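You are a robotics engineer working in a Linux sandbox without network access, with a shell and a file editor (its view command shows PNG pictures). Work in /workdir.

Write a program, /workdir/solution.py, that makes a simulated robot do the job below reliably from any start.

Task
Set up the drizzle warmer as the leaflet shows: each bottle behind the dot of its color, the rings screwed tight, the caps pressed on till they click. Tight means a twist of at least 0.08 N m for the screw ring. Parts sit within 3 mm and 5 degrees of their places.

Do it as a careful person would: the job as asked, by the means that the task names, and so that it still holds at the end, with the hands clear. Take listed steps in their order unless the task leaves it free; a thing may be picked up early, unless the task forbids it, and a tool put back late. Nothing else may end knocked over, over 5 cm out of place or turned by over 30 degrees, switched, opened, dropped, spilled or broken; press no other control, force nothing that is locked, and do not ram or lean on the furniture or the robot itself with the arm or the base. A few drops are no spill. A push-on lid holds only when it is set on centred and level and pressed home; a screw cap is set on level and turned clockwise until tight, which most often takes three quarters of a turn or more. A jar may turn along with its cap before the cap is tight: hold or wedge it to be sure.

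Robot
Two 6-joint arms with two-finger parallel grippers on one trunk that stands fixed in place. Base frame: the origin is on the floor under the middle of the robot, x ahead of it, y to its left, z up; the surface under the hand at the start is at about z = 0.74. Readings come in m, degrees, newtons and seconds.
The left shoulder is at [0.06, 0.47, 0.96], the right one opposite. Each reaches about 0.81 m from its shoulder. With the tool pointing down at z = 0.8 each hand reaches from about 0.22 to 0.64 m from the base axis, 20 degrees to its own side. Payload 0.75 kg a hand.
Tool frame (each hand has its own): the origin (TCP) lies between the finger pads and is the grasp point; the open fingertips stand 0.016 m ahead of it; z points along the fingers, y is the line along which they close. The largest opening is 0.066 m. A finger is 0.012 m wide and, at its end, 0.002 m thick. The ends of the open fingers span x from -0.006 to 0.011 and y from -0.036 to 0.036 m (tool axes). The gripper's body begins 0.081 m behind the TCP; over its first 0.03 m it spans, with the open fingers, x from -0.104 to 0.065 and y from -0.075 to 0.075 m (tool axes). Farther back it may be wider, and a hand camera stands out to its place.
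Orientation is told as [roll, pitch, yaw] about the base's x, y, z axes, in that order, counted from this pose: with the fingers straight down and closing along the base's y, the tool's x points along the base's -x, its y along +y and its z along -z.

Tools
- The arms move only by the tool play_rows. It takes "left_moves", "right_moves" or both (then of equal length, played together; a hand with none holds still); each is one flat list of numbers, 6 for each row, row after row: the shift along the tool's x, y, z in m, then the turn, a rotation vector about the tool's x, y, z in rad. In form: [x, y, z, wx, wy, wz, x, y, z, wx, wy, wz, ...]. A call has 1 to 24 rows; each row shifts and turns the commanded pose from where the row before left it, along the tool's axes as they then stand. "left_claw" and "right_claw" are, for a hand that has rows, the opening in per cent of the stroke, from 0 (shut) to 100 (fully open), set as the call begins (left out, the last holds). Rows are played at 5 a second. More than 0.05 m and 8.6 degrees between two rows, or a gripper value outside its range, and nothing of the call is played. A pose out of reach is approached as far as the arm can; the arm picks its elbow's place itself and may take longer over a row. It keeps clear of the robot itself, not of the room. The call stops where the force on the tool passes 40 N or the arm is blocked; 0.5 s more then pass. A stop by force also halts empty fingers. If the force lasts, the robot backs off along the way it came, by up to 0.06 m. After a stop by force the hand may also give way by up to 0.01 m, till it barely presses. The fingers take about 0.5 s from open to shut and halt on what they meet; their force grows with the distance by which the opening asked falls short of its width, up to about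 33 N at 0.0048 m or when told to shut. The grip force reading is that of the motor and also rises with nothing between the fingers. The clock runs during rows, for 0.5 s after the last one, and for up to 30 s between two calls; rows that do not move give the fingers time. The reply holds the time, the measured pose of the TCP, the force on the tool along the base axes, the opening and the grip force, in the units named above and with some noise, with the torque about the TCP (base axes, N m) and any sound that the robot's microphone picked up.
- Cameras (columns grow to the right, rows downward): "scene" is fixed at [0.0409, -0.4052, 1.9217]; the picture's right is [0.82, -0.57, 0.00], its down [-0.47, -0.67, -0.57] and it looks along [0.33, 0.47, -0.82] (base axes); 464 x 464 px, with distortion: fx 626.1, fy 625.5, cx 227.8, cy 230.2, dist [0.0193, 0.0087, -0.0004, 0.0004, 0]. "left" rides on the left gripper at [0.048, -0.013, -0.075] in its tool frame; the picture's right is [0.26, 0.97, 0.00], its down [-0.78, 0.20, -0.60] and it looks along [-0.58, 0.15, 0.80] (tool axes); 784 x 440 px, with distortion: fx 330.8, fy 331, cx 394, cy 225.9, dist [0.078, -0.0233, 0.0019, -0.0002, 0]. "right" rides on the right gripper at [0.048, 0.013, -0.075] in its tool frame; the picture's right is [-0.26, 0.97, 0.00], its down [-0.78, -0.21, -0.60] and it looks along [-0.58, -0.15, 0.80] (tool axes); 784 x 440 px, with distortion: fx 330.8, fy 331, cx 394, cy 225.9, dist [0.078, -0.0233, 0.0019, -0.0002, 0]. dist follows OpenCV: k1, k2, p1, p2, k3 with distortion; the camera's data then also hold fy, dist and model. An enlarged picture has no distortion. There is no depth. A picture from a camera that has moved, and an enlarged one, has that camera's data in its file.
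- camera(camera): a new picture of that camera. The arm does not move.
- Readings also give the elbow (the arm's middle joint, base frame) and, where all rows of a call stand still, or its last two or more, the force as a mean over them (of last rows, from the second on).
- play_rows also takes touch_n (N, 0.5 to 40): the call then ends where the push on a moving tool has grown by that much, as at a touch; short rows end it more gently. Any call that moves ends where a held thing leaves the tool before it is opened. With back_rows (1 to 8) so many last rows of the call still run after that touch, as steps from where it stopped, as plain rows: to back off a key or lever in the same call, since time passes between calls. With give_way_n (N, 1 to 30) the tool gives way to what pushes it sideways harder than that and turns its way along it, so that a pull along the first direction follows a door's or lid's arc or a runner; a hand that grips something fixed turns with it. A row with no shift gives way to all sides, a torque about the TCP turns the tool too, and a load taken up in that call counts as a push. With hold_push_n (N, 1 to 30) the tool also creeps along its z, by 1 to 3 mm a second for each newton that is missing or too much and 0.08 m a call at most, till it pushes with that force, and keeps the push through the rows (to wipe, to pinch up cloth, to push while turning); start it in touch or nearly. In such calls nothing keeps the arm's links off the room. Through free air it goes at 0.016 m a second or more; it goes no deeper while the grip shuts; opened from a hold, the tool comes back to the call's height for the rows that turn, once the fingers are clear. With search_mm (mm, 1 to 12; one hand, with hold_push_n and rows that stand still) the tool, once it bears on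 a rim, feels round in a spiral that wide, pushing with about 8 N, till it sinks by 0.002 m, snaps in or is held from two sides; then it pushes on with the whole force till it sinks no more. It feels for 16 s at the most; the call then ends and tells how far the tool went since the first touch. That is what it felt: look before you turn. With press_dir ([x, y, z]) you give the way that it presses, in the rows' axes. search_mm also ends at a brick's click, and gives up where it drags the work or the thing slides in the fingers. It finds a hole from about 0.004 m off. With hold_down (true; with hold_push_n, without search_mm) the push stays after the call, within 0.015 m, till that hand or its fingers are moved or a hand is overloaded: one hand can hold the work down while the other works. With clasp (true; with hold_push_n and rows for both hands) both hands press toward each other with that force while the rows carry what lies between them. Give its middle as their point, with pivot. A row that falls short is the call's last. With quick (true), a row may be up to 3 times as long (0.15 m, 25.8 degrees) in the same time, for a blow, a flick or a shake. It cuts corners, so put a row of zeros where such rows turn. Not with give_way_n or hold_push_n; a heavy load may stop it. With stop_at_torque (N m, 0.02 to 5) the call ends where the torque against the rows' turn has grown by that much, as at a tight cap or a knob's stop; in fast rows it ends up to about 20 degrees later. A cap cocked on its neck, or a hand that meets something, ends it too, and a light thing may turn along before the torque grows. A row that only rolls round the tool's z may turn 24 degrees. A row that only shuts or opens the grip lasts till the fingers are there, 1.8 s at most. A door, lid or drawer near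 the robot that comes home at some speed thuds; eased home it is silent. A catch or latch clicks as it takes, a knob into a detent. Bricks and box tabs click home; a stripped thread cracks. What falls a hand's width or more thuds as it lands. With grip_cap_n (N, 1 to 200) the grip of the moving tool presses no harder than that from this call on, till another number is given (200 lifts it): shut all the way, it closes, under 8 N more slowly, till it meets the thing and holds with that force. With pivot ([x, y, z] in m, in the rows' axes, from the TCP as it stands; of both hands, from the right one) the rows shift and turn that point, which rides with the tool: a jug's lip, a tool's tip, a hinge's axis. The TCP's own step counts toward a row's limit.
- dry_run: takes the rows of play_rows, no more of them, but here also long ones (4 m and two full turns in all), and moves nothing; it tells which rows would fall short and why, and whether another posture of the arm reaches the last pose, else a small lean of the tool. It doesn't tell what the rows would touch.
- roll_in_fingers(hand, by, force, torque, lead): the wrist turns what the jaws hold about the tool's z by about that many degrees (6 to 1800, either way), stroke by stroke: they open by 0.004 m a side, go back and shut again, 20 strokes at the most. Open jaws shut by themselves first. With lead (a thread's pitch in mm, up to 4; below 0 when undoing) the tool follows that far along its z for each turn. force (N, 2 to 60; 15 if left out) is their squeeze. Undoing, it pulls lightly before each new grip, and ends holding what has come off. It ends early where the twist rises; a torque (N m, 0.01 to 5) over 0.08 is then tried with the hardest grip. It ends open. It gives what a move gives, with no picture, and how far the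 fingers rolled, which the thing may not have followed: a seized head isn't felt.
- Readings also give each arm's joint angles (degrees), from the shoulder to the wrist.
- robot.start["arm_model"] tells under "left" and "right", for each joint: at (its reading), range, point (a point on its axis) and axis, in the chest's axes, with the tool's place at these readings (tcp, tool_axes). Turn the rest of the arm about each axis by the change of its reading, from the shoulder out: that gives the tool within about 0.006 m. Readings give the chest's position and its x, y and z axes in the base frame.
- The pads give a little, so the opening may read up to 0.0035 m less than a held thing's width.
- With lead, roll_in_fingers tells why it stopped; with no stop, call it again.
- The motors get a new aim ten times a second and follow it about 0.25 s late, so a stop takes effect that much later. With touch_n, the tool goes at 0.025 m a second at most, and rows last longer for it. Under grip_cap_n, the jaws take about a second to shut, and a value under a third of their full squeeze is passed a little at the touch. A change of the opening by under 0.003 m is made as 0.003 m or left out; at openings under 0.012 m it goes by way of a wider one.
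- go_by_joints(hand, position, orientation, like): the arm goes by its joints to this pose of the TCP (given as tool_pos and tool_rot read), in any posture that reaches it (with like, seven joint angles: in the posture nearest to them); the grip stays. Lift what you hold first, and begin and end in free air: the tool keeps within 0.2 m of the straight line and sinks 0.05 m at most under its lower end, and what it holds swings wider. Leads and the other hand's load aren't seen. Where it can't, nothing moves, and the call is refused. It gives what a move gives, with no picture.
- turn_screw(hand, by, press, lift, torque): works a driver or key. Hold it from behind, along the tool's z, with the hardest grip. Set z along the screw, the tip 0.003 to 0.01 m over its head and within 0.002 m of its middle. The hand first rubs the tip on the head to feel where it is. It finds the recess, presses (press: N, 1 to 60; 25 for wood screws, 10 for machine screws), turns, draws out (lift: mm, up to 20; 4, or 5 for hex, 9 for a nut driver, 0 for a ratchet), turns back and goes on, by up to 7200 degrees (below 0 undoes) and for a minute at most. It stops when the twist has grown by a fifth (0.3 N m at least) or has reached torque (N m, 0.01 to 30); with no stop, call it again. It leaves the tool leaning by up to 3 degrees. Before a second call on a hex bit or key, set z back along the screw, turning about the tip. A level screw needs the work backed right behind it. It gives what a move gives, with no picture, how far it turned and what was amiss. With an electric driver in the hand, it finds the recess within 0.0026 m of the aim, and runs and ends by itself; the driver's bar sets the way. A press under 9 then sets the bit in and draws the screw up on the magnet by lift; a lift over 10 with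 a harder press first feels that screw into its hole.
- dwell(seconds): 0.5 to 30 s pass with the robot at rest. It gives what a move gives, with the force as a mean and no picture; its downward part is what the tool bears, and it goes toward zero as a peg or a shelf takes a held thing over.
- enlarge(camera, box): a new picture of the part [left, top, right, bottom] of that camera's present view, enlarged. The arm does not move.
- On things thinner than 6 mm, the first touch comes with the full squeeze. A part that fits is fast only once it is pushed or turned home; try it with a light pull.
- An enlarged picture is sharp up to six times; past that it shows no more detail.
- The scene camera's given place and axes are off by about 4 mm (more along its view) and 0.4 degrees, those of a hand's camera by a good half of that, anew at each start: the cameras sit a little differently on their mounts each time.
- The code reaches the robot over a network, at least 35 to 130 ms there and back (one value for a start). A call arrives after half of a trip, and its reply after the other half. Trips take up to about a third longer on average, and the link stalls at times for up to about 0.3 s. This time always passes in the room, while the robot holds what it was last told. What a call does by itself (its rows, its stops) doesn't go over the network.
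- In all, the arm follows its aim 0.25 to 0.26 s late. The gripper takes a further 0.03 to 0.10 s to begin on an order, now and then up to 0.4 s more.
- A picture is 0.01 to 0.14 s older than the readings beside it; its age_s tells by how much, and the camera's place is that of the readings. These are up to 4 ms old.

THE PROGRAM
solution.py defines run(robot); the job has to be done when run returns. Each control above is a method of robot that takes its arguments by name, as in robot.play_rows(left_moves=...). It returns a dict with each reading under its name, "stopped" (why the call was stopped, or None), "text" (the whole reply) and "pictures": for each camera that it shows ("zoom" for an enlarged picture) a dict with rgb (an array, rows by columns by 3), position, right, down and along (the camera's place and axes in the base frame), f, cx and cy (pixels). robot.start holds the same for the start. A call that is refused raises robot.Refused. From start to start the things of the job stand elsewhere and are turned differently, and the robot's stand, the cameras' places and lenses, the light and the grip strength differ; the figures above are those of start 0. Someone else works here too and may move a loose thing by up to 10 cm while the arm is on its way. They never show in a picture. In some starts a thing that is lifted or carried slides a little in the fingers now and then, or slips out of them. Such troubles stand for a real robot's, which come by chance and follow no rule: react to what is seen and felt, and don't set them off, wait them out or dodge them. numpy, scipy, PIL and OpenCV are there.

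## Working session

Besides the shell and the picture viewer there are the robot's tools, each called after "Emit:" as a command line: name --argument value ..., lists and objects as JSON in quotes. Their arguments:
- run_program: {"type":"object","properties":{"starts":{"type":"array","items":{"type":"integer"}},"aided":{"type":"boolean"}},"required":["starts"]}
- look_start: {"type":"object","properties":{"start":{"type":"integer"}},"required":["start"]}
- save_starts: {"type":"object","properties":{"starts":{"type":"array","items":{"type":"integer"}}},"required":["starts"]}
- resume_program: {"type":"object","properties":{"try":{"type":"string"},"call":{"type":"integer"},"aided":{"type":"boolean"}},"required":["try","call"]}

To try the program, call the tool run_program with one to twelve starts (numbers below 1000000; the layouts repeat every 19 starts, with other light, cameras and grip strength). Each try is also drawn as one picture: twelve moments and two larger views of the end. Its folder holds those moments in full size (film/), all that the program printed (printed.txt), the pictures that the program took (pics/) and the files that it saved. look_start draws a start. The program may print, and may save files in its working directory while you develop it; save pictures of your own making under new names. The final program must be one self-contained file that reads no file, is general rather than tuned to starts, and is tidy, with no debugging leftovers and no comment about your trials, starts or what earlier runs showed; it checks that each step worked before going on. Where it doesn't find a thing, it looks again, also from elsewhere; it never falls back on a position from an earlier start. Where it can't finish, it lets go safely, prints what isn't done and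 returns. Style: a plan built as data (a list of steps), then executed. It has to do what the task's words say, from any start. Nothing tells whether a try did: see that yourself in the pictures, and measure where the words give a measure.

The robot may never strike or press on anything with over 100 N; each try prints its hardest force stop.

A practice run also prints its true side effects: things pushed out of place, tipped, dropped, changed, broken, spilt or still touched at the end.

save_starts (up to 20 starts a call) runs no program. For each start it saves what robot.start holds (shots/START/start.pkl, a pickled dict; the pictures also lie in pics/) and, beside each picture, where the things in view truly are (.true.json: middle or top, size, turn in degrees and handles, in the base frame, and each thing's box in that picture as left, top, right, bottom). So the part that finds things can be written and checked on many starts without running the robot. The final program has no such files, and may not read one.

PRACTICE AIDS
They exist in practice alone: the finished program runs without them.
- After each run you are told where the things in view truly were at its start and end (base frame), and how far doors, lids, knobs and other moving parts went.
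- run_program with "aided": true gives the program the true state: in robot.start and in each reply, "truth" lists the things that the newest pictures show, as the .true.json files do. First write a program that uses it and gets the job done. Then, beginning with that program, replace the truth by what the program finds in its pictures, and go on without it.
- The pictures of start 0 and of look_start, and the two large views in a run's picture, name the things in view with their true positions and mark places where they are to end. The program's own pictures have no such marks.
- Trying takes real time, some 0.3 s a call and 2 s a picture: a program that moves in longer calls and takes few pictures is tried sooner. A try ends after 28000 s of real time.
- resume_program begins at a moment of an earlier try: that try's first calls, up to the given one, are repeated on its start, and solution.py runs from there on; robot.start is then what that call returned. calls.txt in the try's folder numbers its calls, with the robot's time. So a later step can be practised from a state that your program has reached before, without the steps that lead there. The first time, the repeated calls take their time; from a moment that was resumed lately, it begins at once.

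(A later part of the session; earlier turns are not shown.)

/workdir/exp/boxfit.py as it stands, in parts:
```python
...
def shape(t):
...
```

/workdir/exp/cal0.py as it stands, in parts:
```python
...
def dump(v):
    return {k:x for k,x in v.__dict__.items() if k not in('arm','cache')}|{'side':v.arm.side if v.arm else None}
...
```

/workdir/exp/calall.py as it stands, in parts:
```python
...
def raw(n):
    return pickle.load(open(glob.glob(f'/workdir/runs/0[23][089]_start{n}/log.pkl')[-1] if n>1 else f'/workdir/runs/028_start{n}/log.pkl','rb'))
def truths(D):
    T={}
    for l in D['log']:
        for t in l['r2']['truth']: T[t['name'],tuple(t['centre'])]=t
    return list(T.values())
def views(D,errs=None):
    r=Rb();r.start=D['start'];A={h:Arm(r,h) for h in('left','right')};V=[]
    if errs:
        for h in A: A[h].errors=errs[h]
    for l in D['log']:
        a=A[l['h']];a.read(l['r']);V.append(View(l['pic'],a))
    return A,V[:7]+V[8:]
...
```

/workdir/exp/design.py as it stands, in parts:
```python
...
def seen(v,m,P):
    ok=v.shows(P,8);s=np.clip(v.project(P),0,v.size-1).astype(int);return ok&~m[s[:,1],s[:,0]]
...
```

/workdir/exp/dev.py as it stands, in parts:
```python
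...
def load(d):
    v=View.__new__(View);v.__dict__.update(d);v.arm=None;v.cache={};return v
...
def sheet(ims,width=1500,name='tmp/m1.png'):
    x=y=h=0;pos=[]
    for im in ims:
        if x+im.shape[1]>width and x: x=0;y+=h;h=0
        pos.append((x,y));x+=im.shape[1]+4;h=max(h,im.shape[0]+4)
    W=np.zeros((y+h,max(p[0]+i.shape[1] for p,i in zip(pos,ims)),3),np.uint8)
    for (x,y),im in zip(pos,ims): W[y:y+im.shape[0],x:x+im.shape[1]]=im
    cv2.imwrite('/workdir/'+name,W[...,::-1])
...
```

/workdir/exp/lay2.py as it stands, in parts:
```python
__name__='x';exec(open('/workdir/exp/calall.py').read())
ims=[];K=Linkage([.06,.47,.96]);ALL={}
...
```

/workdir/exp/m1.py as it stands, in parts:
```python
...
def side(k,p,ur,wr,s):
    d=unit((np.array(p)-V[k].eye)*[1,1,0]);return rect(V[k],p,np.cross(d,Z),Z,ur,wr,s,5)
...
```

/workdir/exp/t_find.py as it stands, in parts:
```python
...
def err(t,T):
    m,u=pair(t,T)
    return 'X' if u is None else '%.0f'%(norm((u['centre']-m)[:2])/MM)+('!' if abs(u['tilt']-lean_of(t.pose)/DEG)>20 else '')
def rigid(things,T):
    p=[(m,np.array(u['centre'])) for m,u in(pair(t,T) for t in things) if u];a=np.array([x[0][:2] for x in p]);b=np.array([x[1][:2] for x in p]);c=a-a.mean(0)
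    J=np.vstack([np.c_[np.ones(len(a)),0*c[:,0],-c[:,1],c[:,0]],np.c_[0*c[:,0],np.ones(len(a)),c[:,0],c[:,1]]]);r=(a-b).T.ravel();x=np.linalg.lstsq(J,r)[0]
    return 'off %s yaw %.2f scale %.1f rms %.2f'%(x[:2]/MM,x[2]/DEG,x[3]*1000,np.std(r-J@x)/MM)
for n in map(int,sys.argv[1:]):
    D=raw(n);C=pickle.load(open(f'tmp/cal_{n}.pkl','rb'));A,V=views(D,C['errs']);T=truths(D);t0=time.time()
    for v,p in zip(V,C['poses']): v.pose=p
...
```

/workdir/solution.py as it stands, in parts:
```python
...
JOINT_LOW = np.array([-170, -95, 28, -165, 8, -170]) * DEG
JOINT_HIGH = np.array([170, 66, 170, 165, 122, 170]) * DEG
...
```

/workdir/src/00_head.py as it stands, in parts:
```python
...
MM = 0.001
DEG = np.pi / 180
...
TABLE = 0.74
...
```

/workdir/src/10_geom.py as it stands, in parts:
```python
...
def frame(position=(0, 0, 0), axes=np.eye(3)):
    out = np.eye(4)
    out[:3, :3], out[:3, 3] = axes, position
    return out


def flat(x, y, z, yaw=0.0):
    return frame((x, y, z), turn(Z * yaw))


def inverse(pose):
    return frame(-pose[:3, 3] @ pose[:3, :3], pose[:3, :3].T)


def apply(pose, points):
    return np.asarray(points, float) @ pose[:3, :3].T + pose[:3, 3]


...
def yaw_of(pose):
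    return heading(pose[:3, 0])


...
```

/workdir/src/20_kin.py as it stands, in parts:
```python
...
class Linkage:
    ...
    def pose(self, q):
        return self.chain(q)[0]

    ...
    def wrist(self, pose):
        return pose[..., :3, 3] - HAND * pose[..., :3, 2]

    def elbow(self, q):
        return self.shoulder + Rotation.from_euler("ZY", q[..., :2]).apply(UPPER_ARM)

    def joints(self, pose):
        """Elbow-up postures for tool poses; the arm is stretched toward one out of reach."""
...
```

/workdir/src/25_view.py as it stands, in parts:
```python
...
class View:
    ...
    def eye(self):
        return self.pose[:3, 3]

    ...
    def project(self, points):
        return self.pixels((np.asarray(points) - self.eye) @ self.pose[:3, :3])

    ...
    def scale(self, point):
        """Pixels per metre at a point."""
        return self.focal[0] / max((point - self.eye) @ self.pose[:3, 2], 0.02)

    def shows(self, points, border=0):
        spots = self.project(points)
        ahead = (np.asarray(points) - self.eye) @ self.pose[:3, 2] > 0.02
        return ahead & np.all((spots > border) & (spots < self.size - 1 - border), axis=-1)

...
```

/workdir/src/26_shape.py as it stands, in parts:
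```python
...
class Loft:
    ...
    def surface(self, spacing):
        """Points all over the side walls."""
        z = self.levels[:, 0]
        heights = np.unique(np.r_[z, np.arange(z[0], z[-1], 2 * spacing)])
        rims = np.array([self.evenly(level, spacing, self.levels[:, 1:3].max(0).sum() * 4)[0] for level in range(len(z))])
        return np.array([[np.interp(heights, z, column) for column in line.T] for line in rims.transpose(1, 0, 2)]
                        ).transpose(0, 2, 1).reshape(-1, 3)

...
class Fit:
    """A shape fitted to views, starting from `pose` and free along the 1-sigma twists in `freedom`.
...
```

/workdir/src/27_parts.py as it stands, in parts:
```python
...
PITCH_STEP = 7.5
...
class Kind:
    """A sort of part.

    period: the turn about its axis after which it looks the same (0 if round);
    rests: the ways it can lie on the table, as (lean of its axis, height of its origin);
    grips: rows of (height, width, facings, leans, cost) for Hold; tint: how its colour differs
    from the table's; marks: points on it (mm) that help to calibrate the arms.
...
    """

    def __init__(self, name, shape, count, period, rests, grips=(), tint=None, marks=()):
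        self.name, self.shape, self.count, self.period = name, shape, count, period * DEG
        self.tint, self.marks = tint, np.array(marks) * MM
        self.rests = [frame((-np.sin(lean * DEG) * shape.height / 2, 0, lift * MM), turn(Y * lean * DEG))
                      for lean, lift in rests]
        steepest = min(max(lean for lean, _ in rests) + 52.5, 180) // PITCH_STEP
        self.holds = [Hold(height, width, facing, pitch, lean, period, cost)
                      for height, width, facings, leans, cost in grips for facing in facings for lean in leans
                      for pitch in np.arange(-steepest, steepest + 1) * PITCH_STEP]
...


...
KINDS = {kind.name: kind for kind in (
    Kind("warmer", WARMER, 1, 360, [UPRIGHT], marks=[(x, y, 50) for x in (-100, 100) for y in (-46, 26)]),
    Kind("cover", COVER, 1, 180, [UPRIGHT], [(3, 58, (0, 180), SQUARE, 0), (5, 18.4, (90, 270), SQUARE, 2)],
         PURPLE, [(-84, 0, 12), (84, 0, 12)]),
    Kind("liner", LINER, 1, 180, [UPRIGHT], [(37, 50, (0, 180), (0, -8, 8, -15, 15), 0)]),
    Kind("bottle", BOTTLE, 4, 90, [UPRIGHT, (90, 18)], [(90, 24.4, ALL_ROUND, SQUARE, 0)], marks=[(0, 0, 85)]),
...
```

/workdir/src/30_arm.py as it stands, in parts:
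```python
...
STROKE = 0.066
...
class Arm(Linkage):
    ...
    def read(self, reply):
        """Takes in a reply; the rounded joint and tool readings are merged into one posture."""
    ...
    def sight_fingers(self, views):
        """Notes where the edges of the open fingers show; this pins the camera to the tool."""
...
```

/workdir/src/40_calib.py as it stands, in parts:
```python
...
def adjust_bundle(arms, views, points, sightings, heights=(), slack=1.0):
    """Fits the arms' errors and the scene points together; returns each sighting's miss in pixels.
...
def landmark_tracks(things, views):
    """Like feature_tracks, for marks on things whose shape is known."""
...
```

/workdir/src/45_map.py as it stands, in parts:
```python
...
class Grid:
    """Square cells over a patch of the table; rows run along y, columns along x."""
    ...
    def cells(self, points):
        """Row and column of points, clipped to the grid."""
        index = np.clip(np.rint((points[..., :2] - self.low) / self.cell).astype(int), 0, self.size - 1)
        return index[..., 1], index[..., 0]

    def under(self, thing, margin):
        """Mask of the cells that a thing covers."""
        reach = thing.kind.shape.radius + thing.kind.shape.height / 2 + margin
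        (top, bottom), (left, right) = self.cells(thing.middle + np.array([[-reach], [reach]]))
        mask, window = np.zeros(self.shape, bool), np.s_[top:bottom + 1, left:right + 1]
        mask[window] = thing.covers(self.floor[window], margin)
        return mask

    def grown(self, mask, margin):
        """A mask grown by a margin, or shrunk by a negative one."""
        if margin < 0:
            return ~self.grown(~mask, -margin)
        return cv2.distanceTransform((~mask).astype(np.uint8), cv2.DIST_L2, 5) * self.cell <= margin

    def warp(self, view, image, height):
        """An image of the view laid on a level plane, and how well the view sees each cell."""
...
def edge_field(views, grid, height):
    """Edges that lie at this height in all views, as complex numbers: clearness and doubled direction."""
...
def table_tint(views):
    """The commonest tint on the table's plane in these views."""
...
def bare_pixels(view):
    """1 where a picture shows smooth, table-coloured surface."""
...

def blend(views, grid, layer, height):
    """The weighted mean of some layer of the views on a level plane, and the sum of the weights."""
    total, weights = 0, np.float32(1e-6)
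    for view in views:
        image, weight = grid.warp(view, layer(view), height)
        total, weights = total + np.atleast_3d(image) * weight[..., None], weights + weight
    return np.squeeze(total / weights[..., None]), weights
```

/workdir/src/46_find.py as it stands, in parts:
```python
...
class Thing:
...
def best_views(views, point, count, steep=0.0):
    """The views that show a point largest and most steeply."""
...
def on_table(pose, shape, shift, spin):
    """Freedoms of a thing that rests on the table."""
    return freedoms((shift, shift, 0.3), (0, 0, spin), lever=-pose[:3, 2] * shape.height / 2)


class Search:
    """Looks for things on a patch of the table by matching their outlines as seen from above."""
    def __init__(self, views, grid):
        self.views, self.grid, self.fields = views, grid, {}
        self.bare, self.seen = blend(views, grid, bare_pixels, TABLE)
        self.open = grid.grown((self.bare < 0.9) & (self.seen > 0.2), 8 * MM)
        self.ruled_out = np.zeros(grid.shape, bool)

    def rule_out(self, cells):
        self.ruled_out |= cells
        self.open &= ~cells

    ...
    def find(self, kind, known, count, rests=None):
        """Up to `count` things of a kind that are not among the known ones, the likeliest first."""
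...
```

```bash
cd /workdir && cat > src/50_terrain.py <<'E'
# ---------------------------------------------------------------------------------------------
# Keeping clear of things
# ---------------------------------------------------------------------------------------------

AREA = Grid((0.16, -0.36), (0.8, 0.8), 1.25 * MM)
REACHES = np.array([0, 1, 2, 3, 5, 8, 12, 18, 26])
FAR = REACHES[-1] * AREA.cell


def lattice(*axes):
    return np.array(list(itertools.product(*axes))) * MM


FINGER_POINTS = np.vstack([
    lattice(np.linspace(np.interp(z, (-71, -48, 16.4), (-31, -24, -0.9)), np.interp(z, (-50, -37, 16.4), (28, 20, 9.4)), 4),
            (np.interp(z, (-48, 16.4), (6, 0)), np.interp(z, (-48, 16.4), (29, 2))), [z])
    for z in (16.4, 13, 9, 4, -2, -9, -17, -26, -36, -47, -58, -70)])
PALM_POINTS = np.vstack([
    lattice((-31, -11, 9, 28), np.linspace(-80, 80, 9), (-72, -100)),
    lattice((28, 48, 68), (-25, -8, 8, 25), (-68, -95)),
    lattice(np.linspace(-120, -45, 5), (-35, -12, 12, 35), (-95, -145)),
    lattice((-35, 0, 35), (-35, 35), np.linspace(-120, -225, 5)),
    lattice((-40, 40), [0], np.linspace(-120, -225, 5))])
PALM_PAD, FOREARM_PAD = 6 * MM, 40 * MM


def arm_points(arm, poses, opening):
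    """Points on fingers, palm and forearm for every tool pose, and how thickly each is padded."""
    finger = FINGER_POINTS + Y * opening / 2
    hand = np.vstack([finger, finger * [1, -1, 1], PALM_POINTS])
    wrists, shares = arm.wrist(poses)[:, None], np.linspace(0, 1, 12)[:, None]
    forearm = wrists + shares * (arm.elbow(arm.joints(poses))[:, None] - wrists)
    pads = np.repeat([0, PALM_PAD, FOREARM_PAD], [2 * len(finger), len(PALM_POINTS), len(shares)])
    return np.hstack([hand @ poses[:, :3, :3].transpose(0, 2, 1) + poses[:, None, :3, 3], forearm]), pads


class Terrain:
    """A map of how high things stand on the table (in mm), with a wall along its left side."""

    def __init__(self, clutter, things, wall):
        heights, self.wall = clutter.copy(), wall
        for thing in things:
            points = apply(thing.pose, thing.kind.shape.surface)
            tops = np.ceil((points[:, 2] - TABLE) / MM)
            corners = np.rint((points[:, :2] - AREA.low) / AREA.cell * 8).astype(np.int32)
            own = np.zeros_like(heights)
            for top in np.arange(tops.max(), 0, -3)[::-1]:
                cv2.fillConvexPoly(own, cv2.convexHull(corners[tops > top - 3]), int(top), shift=3)
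            heights = np.maximum(heights, own)
        layers = []
        for step in range(1, REACHES[-1] + 1):
            heights = cv2.dilate(heights, cv2.getStructuringElement(cv2.MORPH_CROSS if step % 3 else cv2.MORPH_RECT, (3, 3)))
            if step in REACHES:
                layers.append(heights)
        self.layers = np.stack(layers, -1)

    def gaps(self, points):
        """Distance from points to the nearest thing; beyond FAR only the height above things counts."""
        rows, columns = AREA.cells(points)
        gaps, tallest = self.wall - points[..., 1], self.layers[rows, columns, -1]
        near = (tallest > 0) & (points[..., 2] < TABLE + tallest * MM + 2 * FAR)
        tops = self.layers[rows[near], columns[near]]
        above = np.maximum(points[near][:, 2:] - TABLE - tops * MM, 0)
        gaps[near] = np.minimum(gaps[near], np.where(tops > 0, np.hypot(REACHES[:-1] * AREA.cell, above), 1).min(1))
        return gaps

    def room(self, arm, poses, opening):
        """For every tool pose, the arm's least clearance; only the fingers may come near the table."""
        points, pads = arm_points(arm, poses, opening)
        points[..., 2] -= np.maximum(pads - PALM_PAD, 0)
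        floor = points[..., 2] - TABLE
        floor = np.where(pads > 0, floor, np.where(floor > 0.8 * MM, 1, 0))
        return (np.minimum(self.gaps(points), floor) - np.minimum(pads, PALM_PAD)).min(1)


E
cat > src/55_route.py <<'E'
# ---------------------------------------------------------------------------------------------
# Choosing grasps, and where to set a part down in between when no single grasp will do
# ---------------------------------------------------------------------------------------------

SLACK = 12 * MM
STEEPEST = 53 * DEG
HOP_COST = 4.0


def opening_for(width):
    return min(width + SLACK, STROKE)


def strain(arm, poses):
    """How awkward every tool pose is for the arm; infinite if it is out of reach."""
    q = arm.joints(poses) - arm.errors[:6]
    margins = np.minimum(q - JOINT_LOW, JOINT_HIGH - q)
    cost = (np.maximum(1 - margins / (25 * DEG), 0) ** 2).sum(1) * 2 + 0.15 * (q[:, [3, 5]] ** 2).sum(1)
    return np.where(margins.min(1) > 0, cost, np.inf)


def pose_costs(arm, poses, opening, terrain, rise):
    """What it costs to come straight down from `rise` onto every tool pose."""
    tilt = np.arccos(np.clip(-poses[:, 2, 2], -1, 1))
    raised = poses + frame(Z * rise) - np.eye(4)
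    cost = np.maximum(strain(arm, poses), strain(arm, raised)) + (tilt / (35 * DEG)) ** 2
    fine = np.isfinite(cost)
    if fine.any():
        room = terrain.room(arm, poses[fine], opening)
        cost[fine] += np.where(room > 0, (np.maximum(9 * MM - room, 0) / (3.5 * MM)) ** 2, np.inf)
    return cost


class Choices:
    """For a part at one pose: the best hold of every family for every arm, and what it costs."""

    def __init__(self, arms, kind, pose, terrain, rise):
        self.pose = pose
        tools = pose @ kind.tools
        level = (-tools[:, 2, 2] > np.cos(STEEPEST)) & (abs(tools[:, 2, 1]) < np.sin(kind.leans + 8 * DEG))
        costs = np.full((len(arms), len(tools)), np.inf)
        for cost, arm in zip(costs, arms):
            for width in set(kind.widths[level]):
                some = level & (kind.widths == width)
                cost[some] = pose_costs(arm, tools[some], opening_for(width), terrain, rise)
        by_family = costs[:, kind.families]
        self.cost = by_family.min(2)
        self.hold = kind.families[np.arange(len(kind.families)), by_family.argmin(2)]


class Move:
    """One pick and put: `hold` takes the part; held as `final` is, it is to come to `target`."""

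    def __init__(self, thing, arm, hold, final, target, cost, arrives):
        self.thing, self.arm, self.hold, self.final = thing, arm, hold, final
        self.target, self.cost, self.arrives = target, cost, arrives


def route(arms, thing, start, finish, stations=()):
    """The first move on the cheapest way from `start` to `finish` (Choices), by way of any stations.

    At a station a part may be let go leaning by one pitch step; it then rocks onto its foot.
    """
    kind = thing.kind
    holding = np.array([kind.holds[members[0]].cost for members in kind.families])
    onward, best = finish.cost, None
    if stations:
        picks = np.array([station.cost for station in stations])
        puts = picks[..., kind.neighbours] + [0, 1.5, 1.5]
        for _ in range(3):
            ahead = (picks + holding + onward).min((1, 2))
            ways = (puts + ahead[:, None, None, None] + HOP_COST).transpose(1, 2, 0, 3).reshape(*onward.shape, -1)
            onward, best = np.minimum(finish.cost, ways.min(2)), ways.argmin(2)
    total = start.cost + holding + onward
    a, family = np.unravel_index(total.argmin(), total.shape)
    hold = kind.holds[start.hold[a, family]]
    if finish.cost[a, family] <= onward[a, family]:
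        return Move(thing, arms[a], hold, kind.holds[finish.hold[a, family]], finish.pose, total.min(), True)
    station, step = stations[best[a, family] // 3], best[a, family] % 3
    put = kind.holds[station.hold[a, kind.neighbours[family, step]]]
    final = next(h for h in (kind.holds[k] for k in kind.families[family]) if h.facing == put.facing)
    return Move(thing, arms[a], hold, final, station.pose @ put.tool @ inverse(final.tool), total.min(), False)


E
python - <<'E'
p='/workdir/src/27_parts.py';s=open(p).read()
s=s.replace('''for pitch in np.arange(-steepest, steepest + 1) * PITCH_STEP]
''','''for pitch in np.arange(-steepest, steepest + 1) * PITCH_STEP]
        self.tools, self.widths, self.leans = (np.array([getattr(hold, name) for hold in self.holds])
                                               for name in ("tool", "width", "lean"))
        members = {}
        for index, hold in enumerate(self.holds):
            members.setdefault(hold.family, []).append(index)
        order = {family: index for index, family in enumerate(members)}
        self.families = np.array(list(members.values()))
        self.neighbours = np.array([[order.get((*family[:3], family[3] + step * PITCH_STEP), index)
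                                     for step in (0, -1, 1)] for family, index in order.items()])
''')
s=s.replace('''    from the table's; marks: points on it (mm) that help to calibrate the arms.
''','''    from the table's; marks: points on it (mm) that help to calibrate the arms.
    Holds that differ only by the part's symmetry form a family; neighbours differ by a pitch step.
''')
open(p,'w').write(s)
p='/workdir/src/55_route.py';s=open(p).read()
s=s.replace("np.sin(kind.leans + 8 * DEG)","np.sin(abs(kind.leans) + 8 * DEG)")
open(p,'w').write(s)
E
cat > exp/t_all.py <<'E'
# offline: detection on saved surveys -> tmp/found_N.pkl
__name__='x';src=open('/workdir/exp/t_find.py').read();exec(src[:src.index('for n in map')])
for n in map(int,sys.argv[1:]):
    D=raw(n);C=pickle.load(open(f'tmp/cal_{n}.pkl','rb'));A,V=views(D,C['errs']);T=truths(D);t0=time.time()
    for v,p in zip(V,C['poses']): v.pose=p
    for a in A.values(): a.table_tint=table_tint([v for v in V if v.arm is a]);a.sight_fingers([v for v in V if v.arm is a][:8])
    g=AREA;S=Search(V,g);known=[];out=[]
    for k in KINDS.values():
        if k.name=='cap':
            P2,S2=landmark_tracks([t for t in known if len(t.kind.marks)],V);S2[:,1]+=len(C['P']);P=np.vstack([C['P'],P2]);z=[TABLE+m[2] for t in known for m in t.kind.marks]
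            m=adjust_bundle(list(A.values()),V,P,np.vstack([C['S'],S2]),z,3)
            for t in known: t.pose=Fit(t.kind.shape,flat(*t.pose[:2,3],TABLE,yaw_of(t.pose)),best_views(V,t.middle,6),on_table(t.pose,t.kind.shape,3,1)).pose
            good=np.bincount(C['S'][:,1].astype(int),m[:len(C['S'])]>1.5)==0
            S=Search(V,g);taken=np.any([g.under(t,.012) for t in known],0);S.rule_out(g.grown(g.grown((S.bare<.3)&~taken,-.028),.036))
        F=S.find(k,known,k.count,k.rests[:2 if k.name=='cap' else 1]);known+=F[:k.count]
        out.append(k.name[:3]+' '+' '.join(('|' if i==k.count else '')+'%s:%d'%(err(t,T),t.dbg[0]*100) for i,t in enumerate(F)))
    print(n,*out,'t%.0f'%(time.time()-t0),rigid(known,T),flush=True)
    pickle.dump(dict(errs={h:a.errors for h,a in A.items()},poses=[v.pose for v in V],points=P[:len(good)][good],things=[(t.kind.name,t.pose) for t in known]),open(f'tmp/found_{n}.pkl','wb'))
E
export OMP_NUM_THREADS=1 OPENBLAS_NUM_THREADS=1; (python exp/t_all.py 0 1 2 3 4 5 6 7 8 9 > tmp/c0.txt 2>&1 &  python exp/t_all.py 10 11 12 13 14 15 16 17 18 > tmp/c1.txt 2>&1; wait); cat tmp/c0.txt tmp/c1.txt
```

```text
0 war 1:68 |X:39 cov 1:67 lin 2:34 bot 2:58 1:53 2:52 2:51 |X:34 rin 0:66 1:62 1:62 X:61 cap 1:78 X:78 1:77 X:56 the 4:55 |X:43 noz 1:80 2:79 1:77 2:75 |X:32 t23 off [ 1.34  0.27] yaw -0.06 scale 2.7 rms 0.42
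1 war 1:44 |X:24 cov 2:75 lin 1:36 |X:1 bot 0:51 1:45 2:43 4:41 |X:33 rin X:59 X:58 2:53 1:47 cap 2:80 X:80 2:79 X:58 the 0:72 |X:42 noz 2:82 2:80 1:76 1:76 |X:39 t24 off [-0.53 -0.94] yaw -0.12 scale 1.5 rms 0.34
2 war 6:89 cov 6:77 lin 7:55 bot 5:56 8:53 6:51 7:47 |X:34 rin 6:80 X:78 7:78 X:69 cap X:80 6:78 7:77 X:55 the 6:77 |X:39 noz 6:83 7:76 6:76 X:51 |X:36 t24 off [-6.28  1.64] yaw -0.01 scale 1.4 rms 0.37
3 war 3:86 |X:42 cov 3:79 lin 4:44 bot 3:59 4:57 3:56 3:50 |X:32 rin 3:84 X:80 3:76 3:73 cap 2:80 3:79 X:76 X:53 the 3:74 |X:32 noz 2:80 2:80 3:78 2:77 |X:25 t24 off [-1.70  1.47] yaw 0.11 scale -0.2 rms 0.29
4 war 5:90 |X:42 cov 3:79 lin 3:37 bot 5:64 3:61 4:60 4:57 |X:37 rin 3:82 3:78 X:77 2:75 cap X:79 4:77 X:77 5:54 the 6:77 |X:37 noz 2:74 3:73 5:66 6:62 |X:32 t24 off [ 0.60 -3.11] yaw -0.53 scale 1.3 rms 0.85
5 war 3:79 cov 3:83 lin 4:42 bot 2:60 1:60 2:58 1:42 |X:30 rin X:78 4:74 4:70 X:61 cap 3:81 4:78 X:77 X:59 the 0:73 |X:33 noz 3:80 3:78 4:67 3:48 |X:33 t25 off [ 1.97  0.21] yaw 0.26 scale 2.3 rms 0.41
6 war 4:95 |X:51 cov 4:77 lin 4:49 bot 5:71 4:70 5:62 5:60 |X:33 rin X:82 4:82 X:80 5:75 cap X:80 5:79 5:79 X:47 the 5:82 |X:36 noz 5:87 5:84 5:82 5:78 |X:41 t24 off [-4.54 -2.22] yaw 0.02 scale 0.3 rms 0.28
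7 war 4:91 |X:43 cov 3:80 lin 4:57 bot 4:72 2:60 5:52 3:52 |X:34 rin 4:85 3:82 3:78 X:71 cap 3:79 3:75 X:54 3!:51 the 4:80 |X:40 noz 3:77 4:77 3:72 7:49 |X:34 t23 off [-3.33 -0.70] yaw -0.05 scale -2.0 rms 0.78
8 war 3:81 |X:42 cov 3:83 lin 2:47 bot 3:61 4:54 1:51 1:44 |X:38 rin 3:80 3:76 X:74 X:73 cap 2:79 X:79 2:78 X:76 the 4:53 |X:36 noz 3:81 2:79 2:79 2:76 |X:37 t21 off [-1.44 -1.72] yaw 0.12 scale 1.2 rms 0.49
9 war 4:88 cov 3:72 lin 4:46 bot 4:69 3:69 5:62 3:50 |X:35 rin X:77 4:77 X:76 3:74 cap 4:77 X:76 4:73 X:70 the 4:82 |X:36 noz 3:81 3:81 4:65 5:56 |X:29 t22 off [ 1.37  3.12] yaw 0.31 scale 1.6 rms 0.31
10 war 3:88 cov 1:75 lin 2:42 bot 3:70 4:61 6:60 5:58 |X:32 rin X:80 X:79 1:70 1:59 cap X:78 X:78 1:78 2:77 the 3:73 |X:38 noz 2:73 0:67 1:65 2:64 |X:33 t24 off [-1.17  1.24] yaw 0.43 scale 4.0 rms 0.30
11 war 1:85 cov 1:75 lin 0:54 bot 1:68 2:63 1:57 1:52 |X:33 rin 2:80 1:79 1:76 X:74 cap 2:78 X:77 2:76 X:72 the 2:70 |X:31 noz 1:74 2:71 2:70 3:43 |X:32 t24 off [ 0.28 -0.46] yaw 0.22 scale 0.4 rms 0.86
12 war 4:94 |X:46 cov 4:81 lin 4:49 bot 5:69 4:64 4:52 5:49 |X:41 rin X:86 2:79 X:78 3:78 cap 3:80 X:80 X:77 2:74 the 4:80 |X:37 noz 2:80 2:78 2:76 2:72 |X:30 t24 off [-2.90  0.81] yaw 0.21 scale 2.6 rms 0.33
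13 war 6:92 |X:41 cov 5:84 lin 5:35 bot 7:69 7:65 6:63 8:54 |X:33 rin 5:79 3:75 X:74 X:60 cap 2:79 X:78 3:78 X:76 the 6:78 |X:34 noz 4:81 3:70 3:68 4:42 |X:39 t24 off [ 4.07 -0.72] yaw -0.43 scale 1.8 rms 0.81
14 war 5:54 |X:16 cov 5:61 lin 5:31 bot 3:57 4:55 5:53 6:52 |X:39 rin X:80 X:77 7:73 6:66 cap 6:82 X:81 X:80 X:51 the 7:79 |X:37 noz 5:83 X:81 7:80 7:74 |X:35 t23 off [-0.09 -5.35] yaw -0.65 scale 3.1 rms 0.31
15 war 6:90 |X:41 cov 4:80 lin 5:64 bot 5:68 6:63 5:62 4:56 |X:38 rin 5:81 X:80 X:76 5:75 cap X:81 5:79 5:76 X:54 the 7:80 |X:37 noz 6:72 4:71 6:65 9:48 |X:33 t23 off [ 1.71 -5.14] yaw -0.28 scale 2.3 rms 0.76
16 war 1:73 cov 2:73 lin 2:35 bot 2:62 2:56 2:55 2:54 |X:32 rin 2:75 X:75 2:73 2:72 cap X:79 2:78 2:73 X:49 the 1:69 |X:42 noz 0:90 1:80 2:76 5:42 |X:34 t25 off [-0.89  0.26] yaw -0.24 scale 2.2 rms 0.74
17 war 6:55 |X:23 cov 3:74 lin 4:48 bot 5:67 4:67 3:63 5:54 |X:33 rin 5:81 X:79 4:75 X:73 cap X:80 X:78 4:75 9:51 the 6:79 |X:34 noz 4:85 5:83 5:82 4:81 |X:31 t22 off [ 1.07  3.50] yaw 0.62 scale -0.2 rms 0.66
18 war 1:84 |X:15 cov 1:71 lin 1:51 bot 2:65 3:58 3:54 3:53 |X:41 rin 1:80 X:80 X:78 0:74 cap X:77 2:76 X:76 1:76 the 4:58 |X:40 noz 1:81 1:77 2:76 2:71 |X:34 t21 off [ 2.00 -0.40] yaw -0.21 scale 1.4 rms 0.27
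```

```bash
cd /workdir && python - <<'E'
p='/workdir/src/45_map.py';s=open(p).read()
a=s.index('def blend(')
s=s[:a]+'''def bare_map(views, grid, things=()):
    """How bare each cell of the table looks where the things do not hide it, and how well it is seen."""
    total, weights = 0, np.float32(1e-6)
    for view in views:
        layers = np.dstack([bare_pixels(view), np.ones(view.rgb.shape[:2], np.float32)])
        for thing in things:
            points = apply(thing.pose, thing.kind.shape.surface[::3])
            if view.shows(points).any():
                corners = cv2.convexHull(np.clip(view.project(points), -2000, 3000).astype(np.int32))
                cv2.fillConvexPoly(layers, corners, (0, 0))
                cv2.polylines(layers, [corners], True, (0, 0), 4 + int(3 * MM * view.scale(thing.middle)))
        image, weight = grid.warp(view, layers, TABLE)
        total, weights = total + image[..., 0] * weight, weights + image[..., 1] * weight
    return total / weights, weights


'''
open(p,'w').write(s)
p='/workdir/src/46_find.py';s=open(p).read()
s=s.replace("blend(views, grid, bare_pixels, TABLE)","bare_map(views, grid)")
open(p,'w').write(s)
E
cat > exp/t_clut.py <<'E'
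__name__='x';exec(open('/workdir/exp/calall.py').read())
def loadn(n):
    D=raw(n);C=pickle.load(open(f'tmp/found_{n}.pkl','rb'));A,V=views(D,C['errs'])
    for v,p in zip(V,C['poses']): v.pose=p
    for a in A.values(): a.table_tint=table_tint([v for v in V if v.arm is a])
    return A,V,[Thing(KINDS[k],p) for k,p in C['things']],C['points']
if sys.argv[0].endswith('t_clut.py'):
  ims=[]
  for n in range(19):
    A,V,T,P=loadn(n);b,w=bare_map(V,AREA,T);pickle.dump((b,w),open(f'tmp/bare_{n}.pkl','wb'))
    im=np.dstack([b*255]*3).astype(np.uint8);im[w<.1]=(0,0,160)
    for p in P[P[:,2]>.76]:
        r,c=AREA.cells(p);cv2.circle(im,(int(c),int(r)),2,(255,int(np.clip((p[2]-.76)*1000,0,255)),0),-1)
    im=cv2.resize(im[::-1],None,fx=.5,fy=.5,interpolation=cv2.INTER_AREA);cv2.putText(im,str(n),(200,20),0,.6,(0,255,0),2);ims.append(im)
  sheet(ims,1830)
E
python exp/t_clut.py
```

```text
(no output)
```

View /workdir/tmp/m1.png

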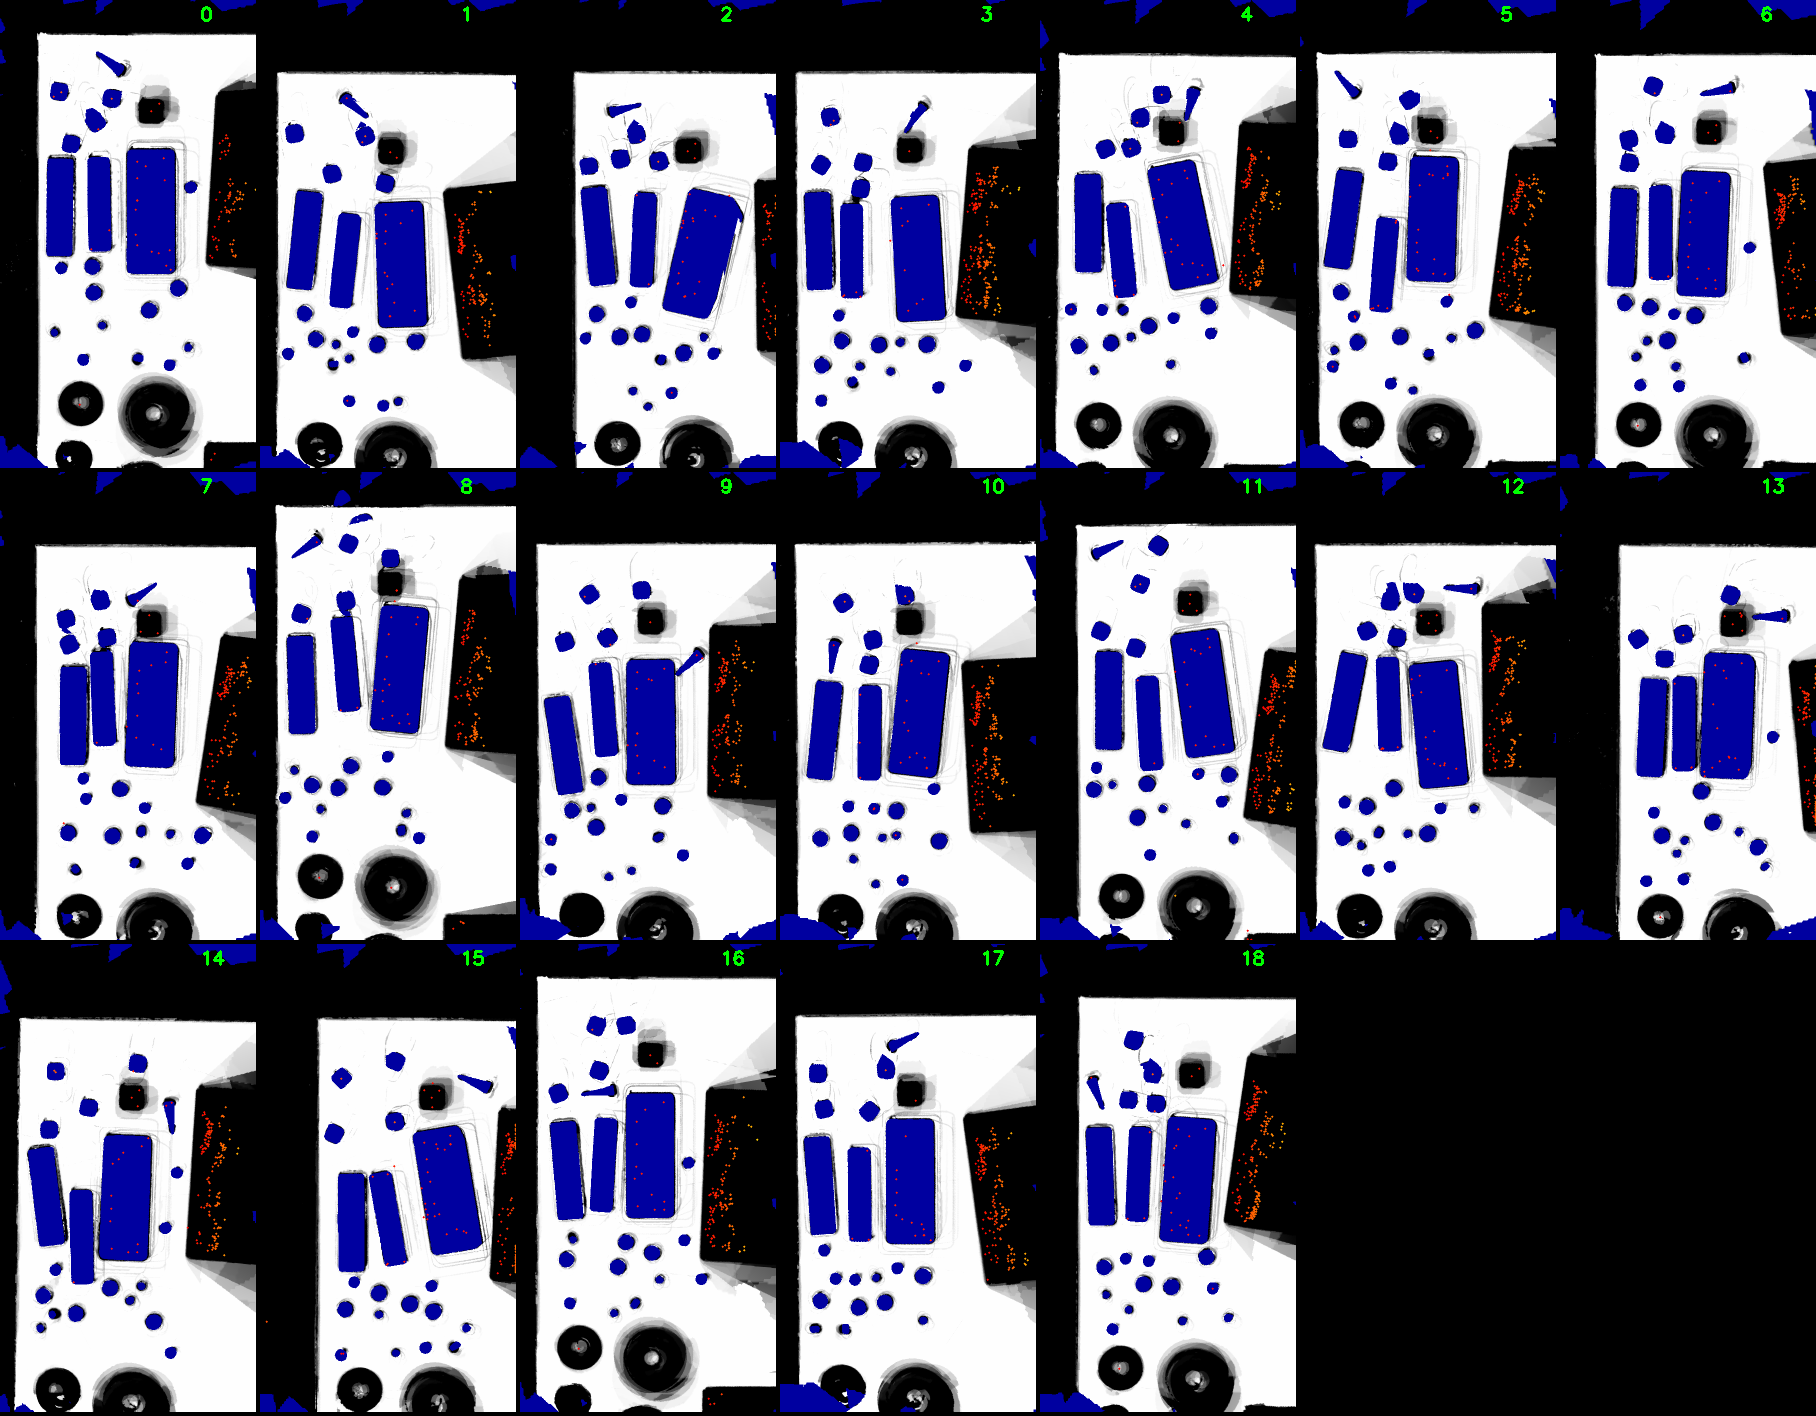

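```bash
cd /workdir && cat > tmp/a.py <<'E'
exec(open('/workdir/exp/t_clut.py').read())
for n in (0,16):
    A,V,T,P=loadn(n)
    for name,lo,hi in (('big',(.42,-.34),(.68,-.1)),('small',(.26,-.31),(.43,-.14))):
        g=Grid(lo,hi,1.25*MM);print(n,name,[(h,int((abs(edge_field(V,g,TABLE+h*MM))**3).sum())) for h in range(0,100,6)])
E
python tmp/a.py
```

```text
0 big [(0, 378), (6, 452), (12, 409), (18, 385), (24, 411), (30, 401), (36, 465), (42, 310), (48, 274), (54, 255), (60, 235), (66, 216), (72, 199), (78, 190), (84, 181), (90, 171), (96, 169)]
0 small [(0, 155), (6, 242), (12, 200), (18, 155), (24, 144), (30, 133), (36, 97), (42, 77), (48, 70), (54, 71), (60, 64), (66, 71), (72, 70), (78, 76), (84, 84), (90, 95), (96, 97)]
16 big [(0, 357), (6, 437), (12, 345), (18, 323), (24, 356), (30, 325), (36, 403), (42, 242), (48, 207), (54, 194), (60, 180), (66, 168), (72, 159), (78, 158), (84, 151), (90, 143), (96, 143)]
16 small [(0, 170), (6, 260), (12, 183), (18, 165), (24, 182), (30, 158), (36, 158), (42, 108), (48, 102), (54, 98), (60, 94), (66, 89), (72, 91), (78, 89), (84, 91), (90, 100), (96, 105)]
```

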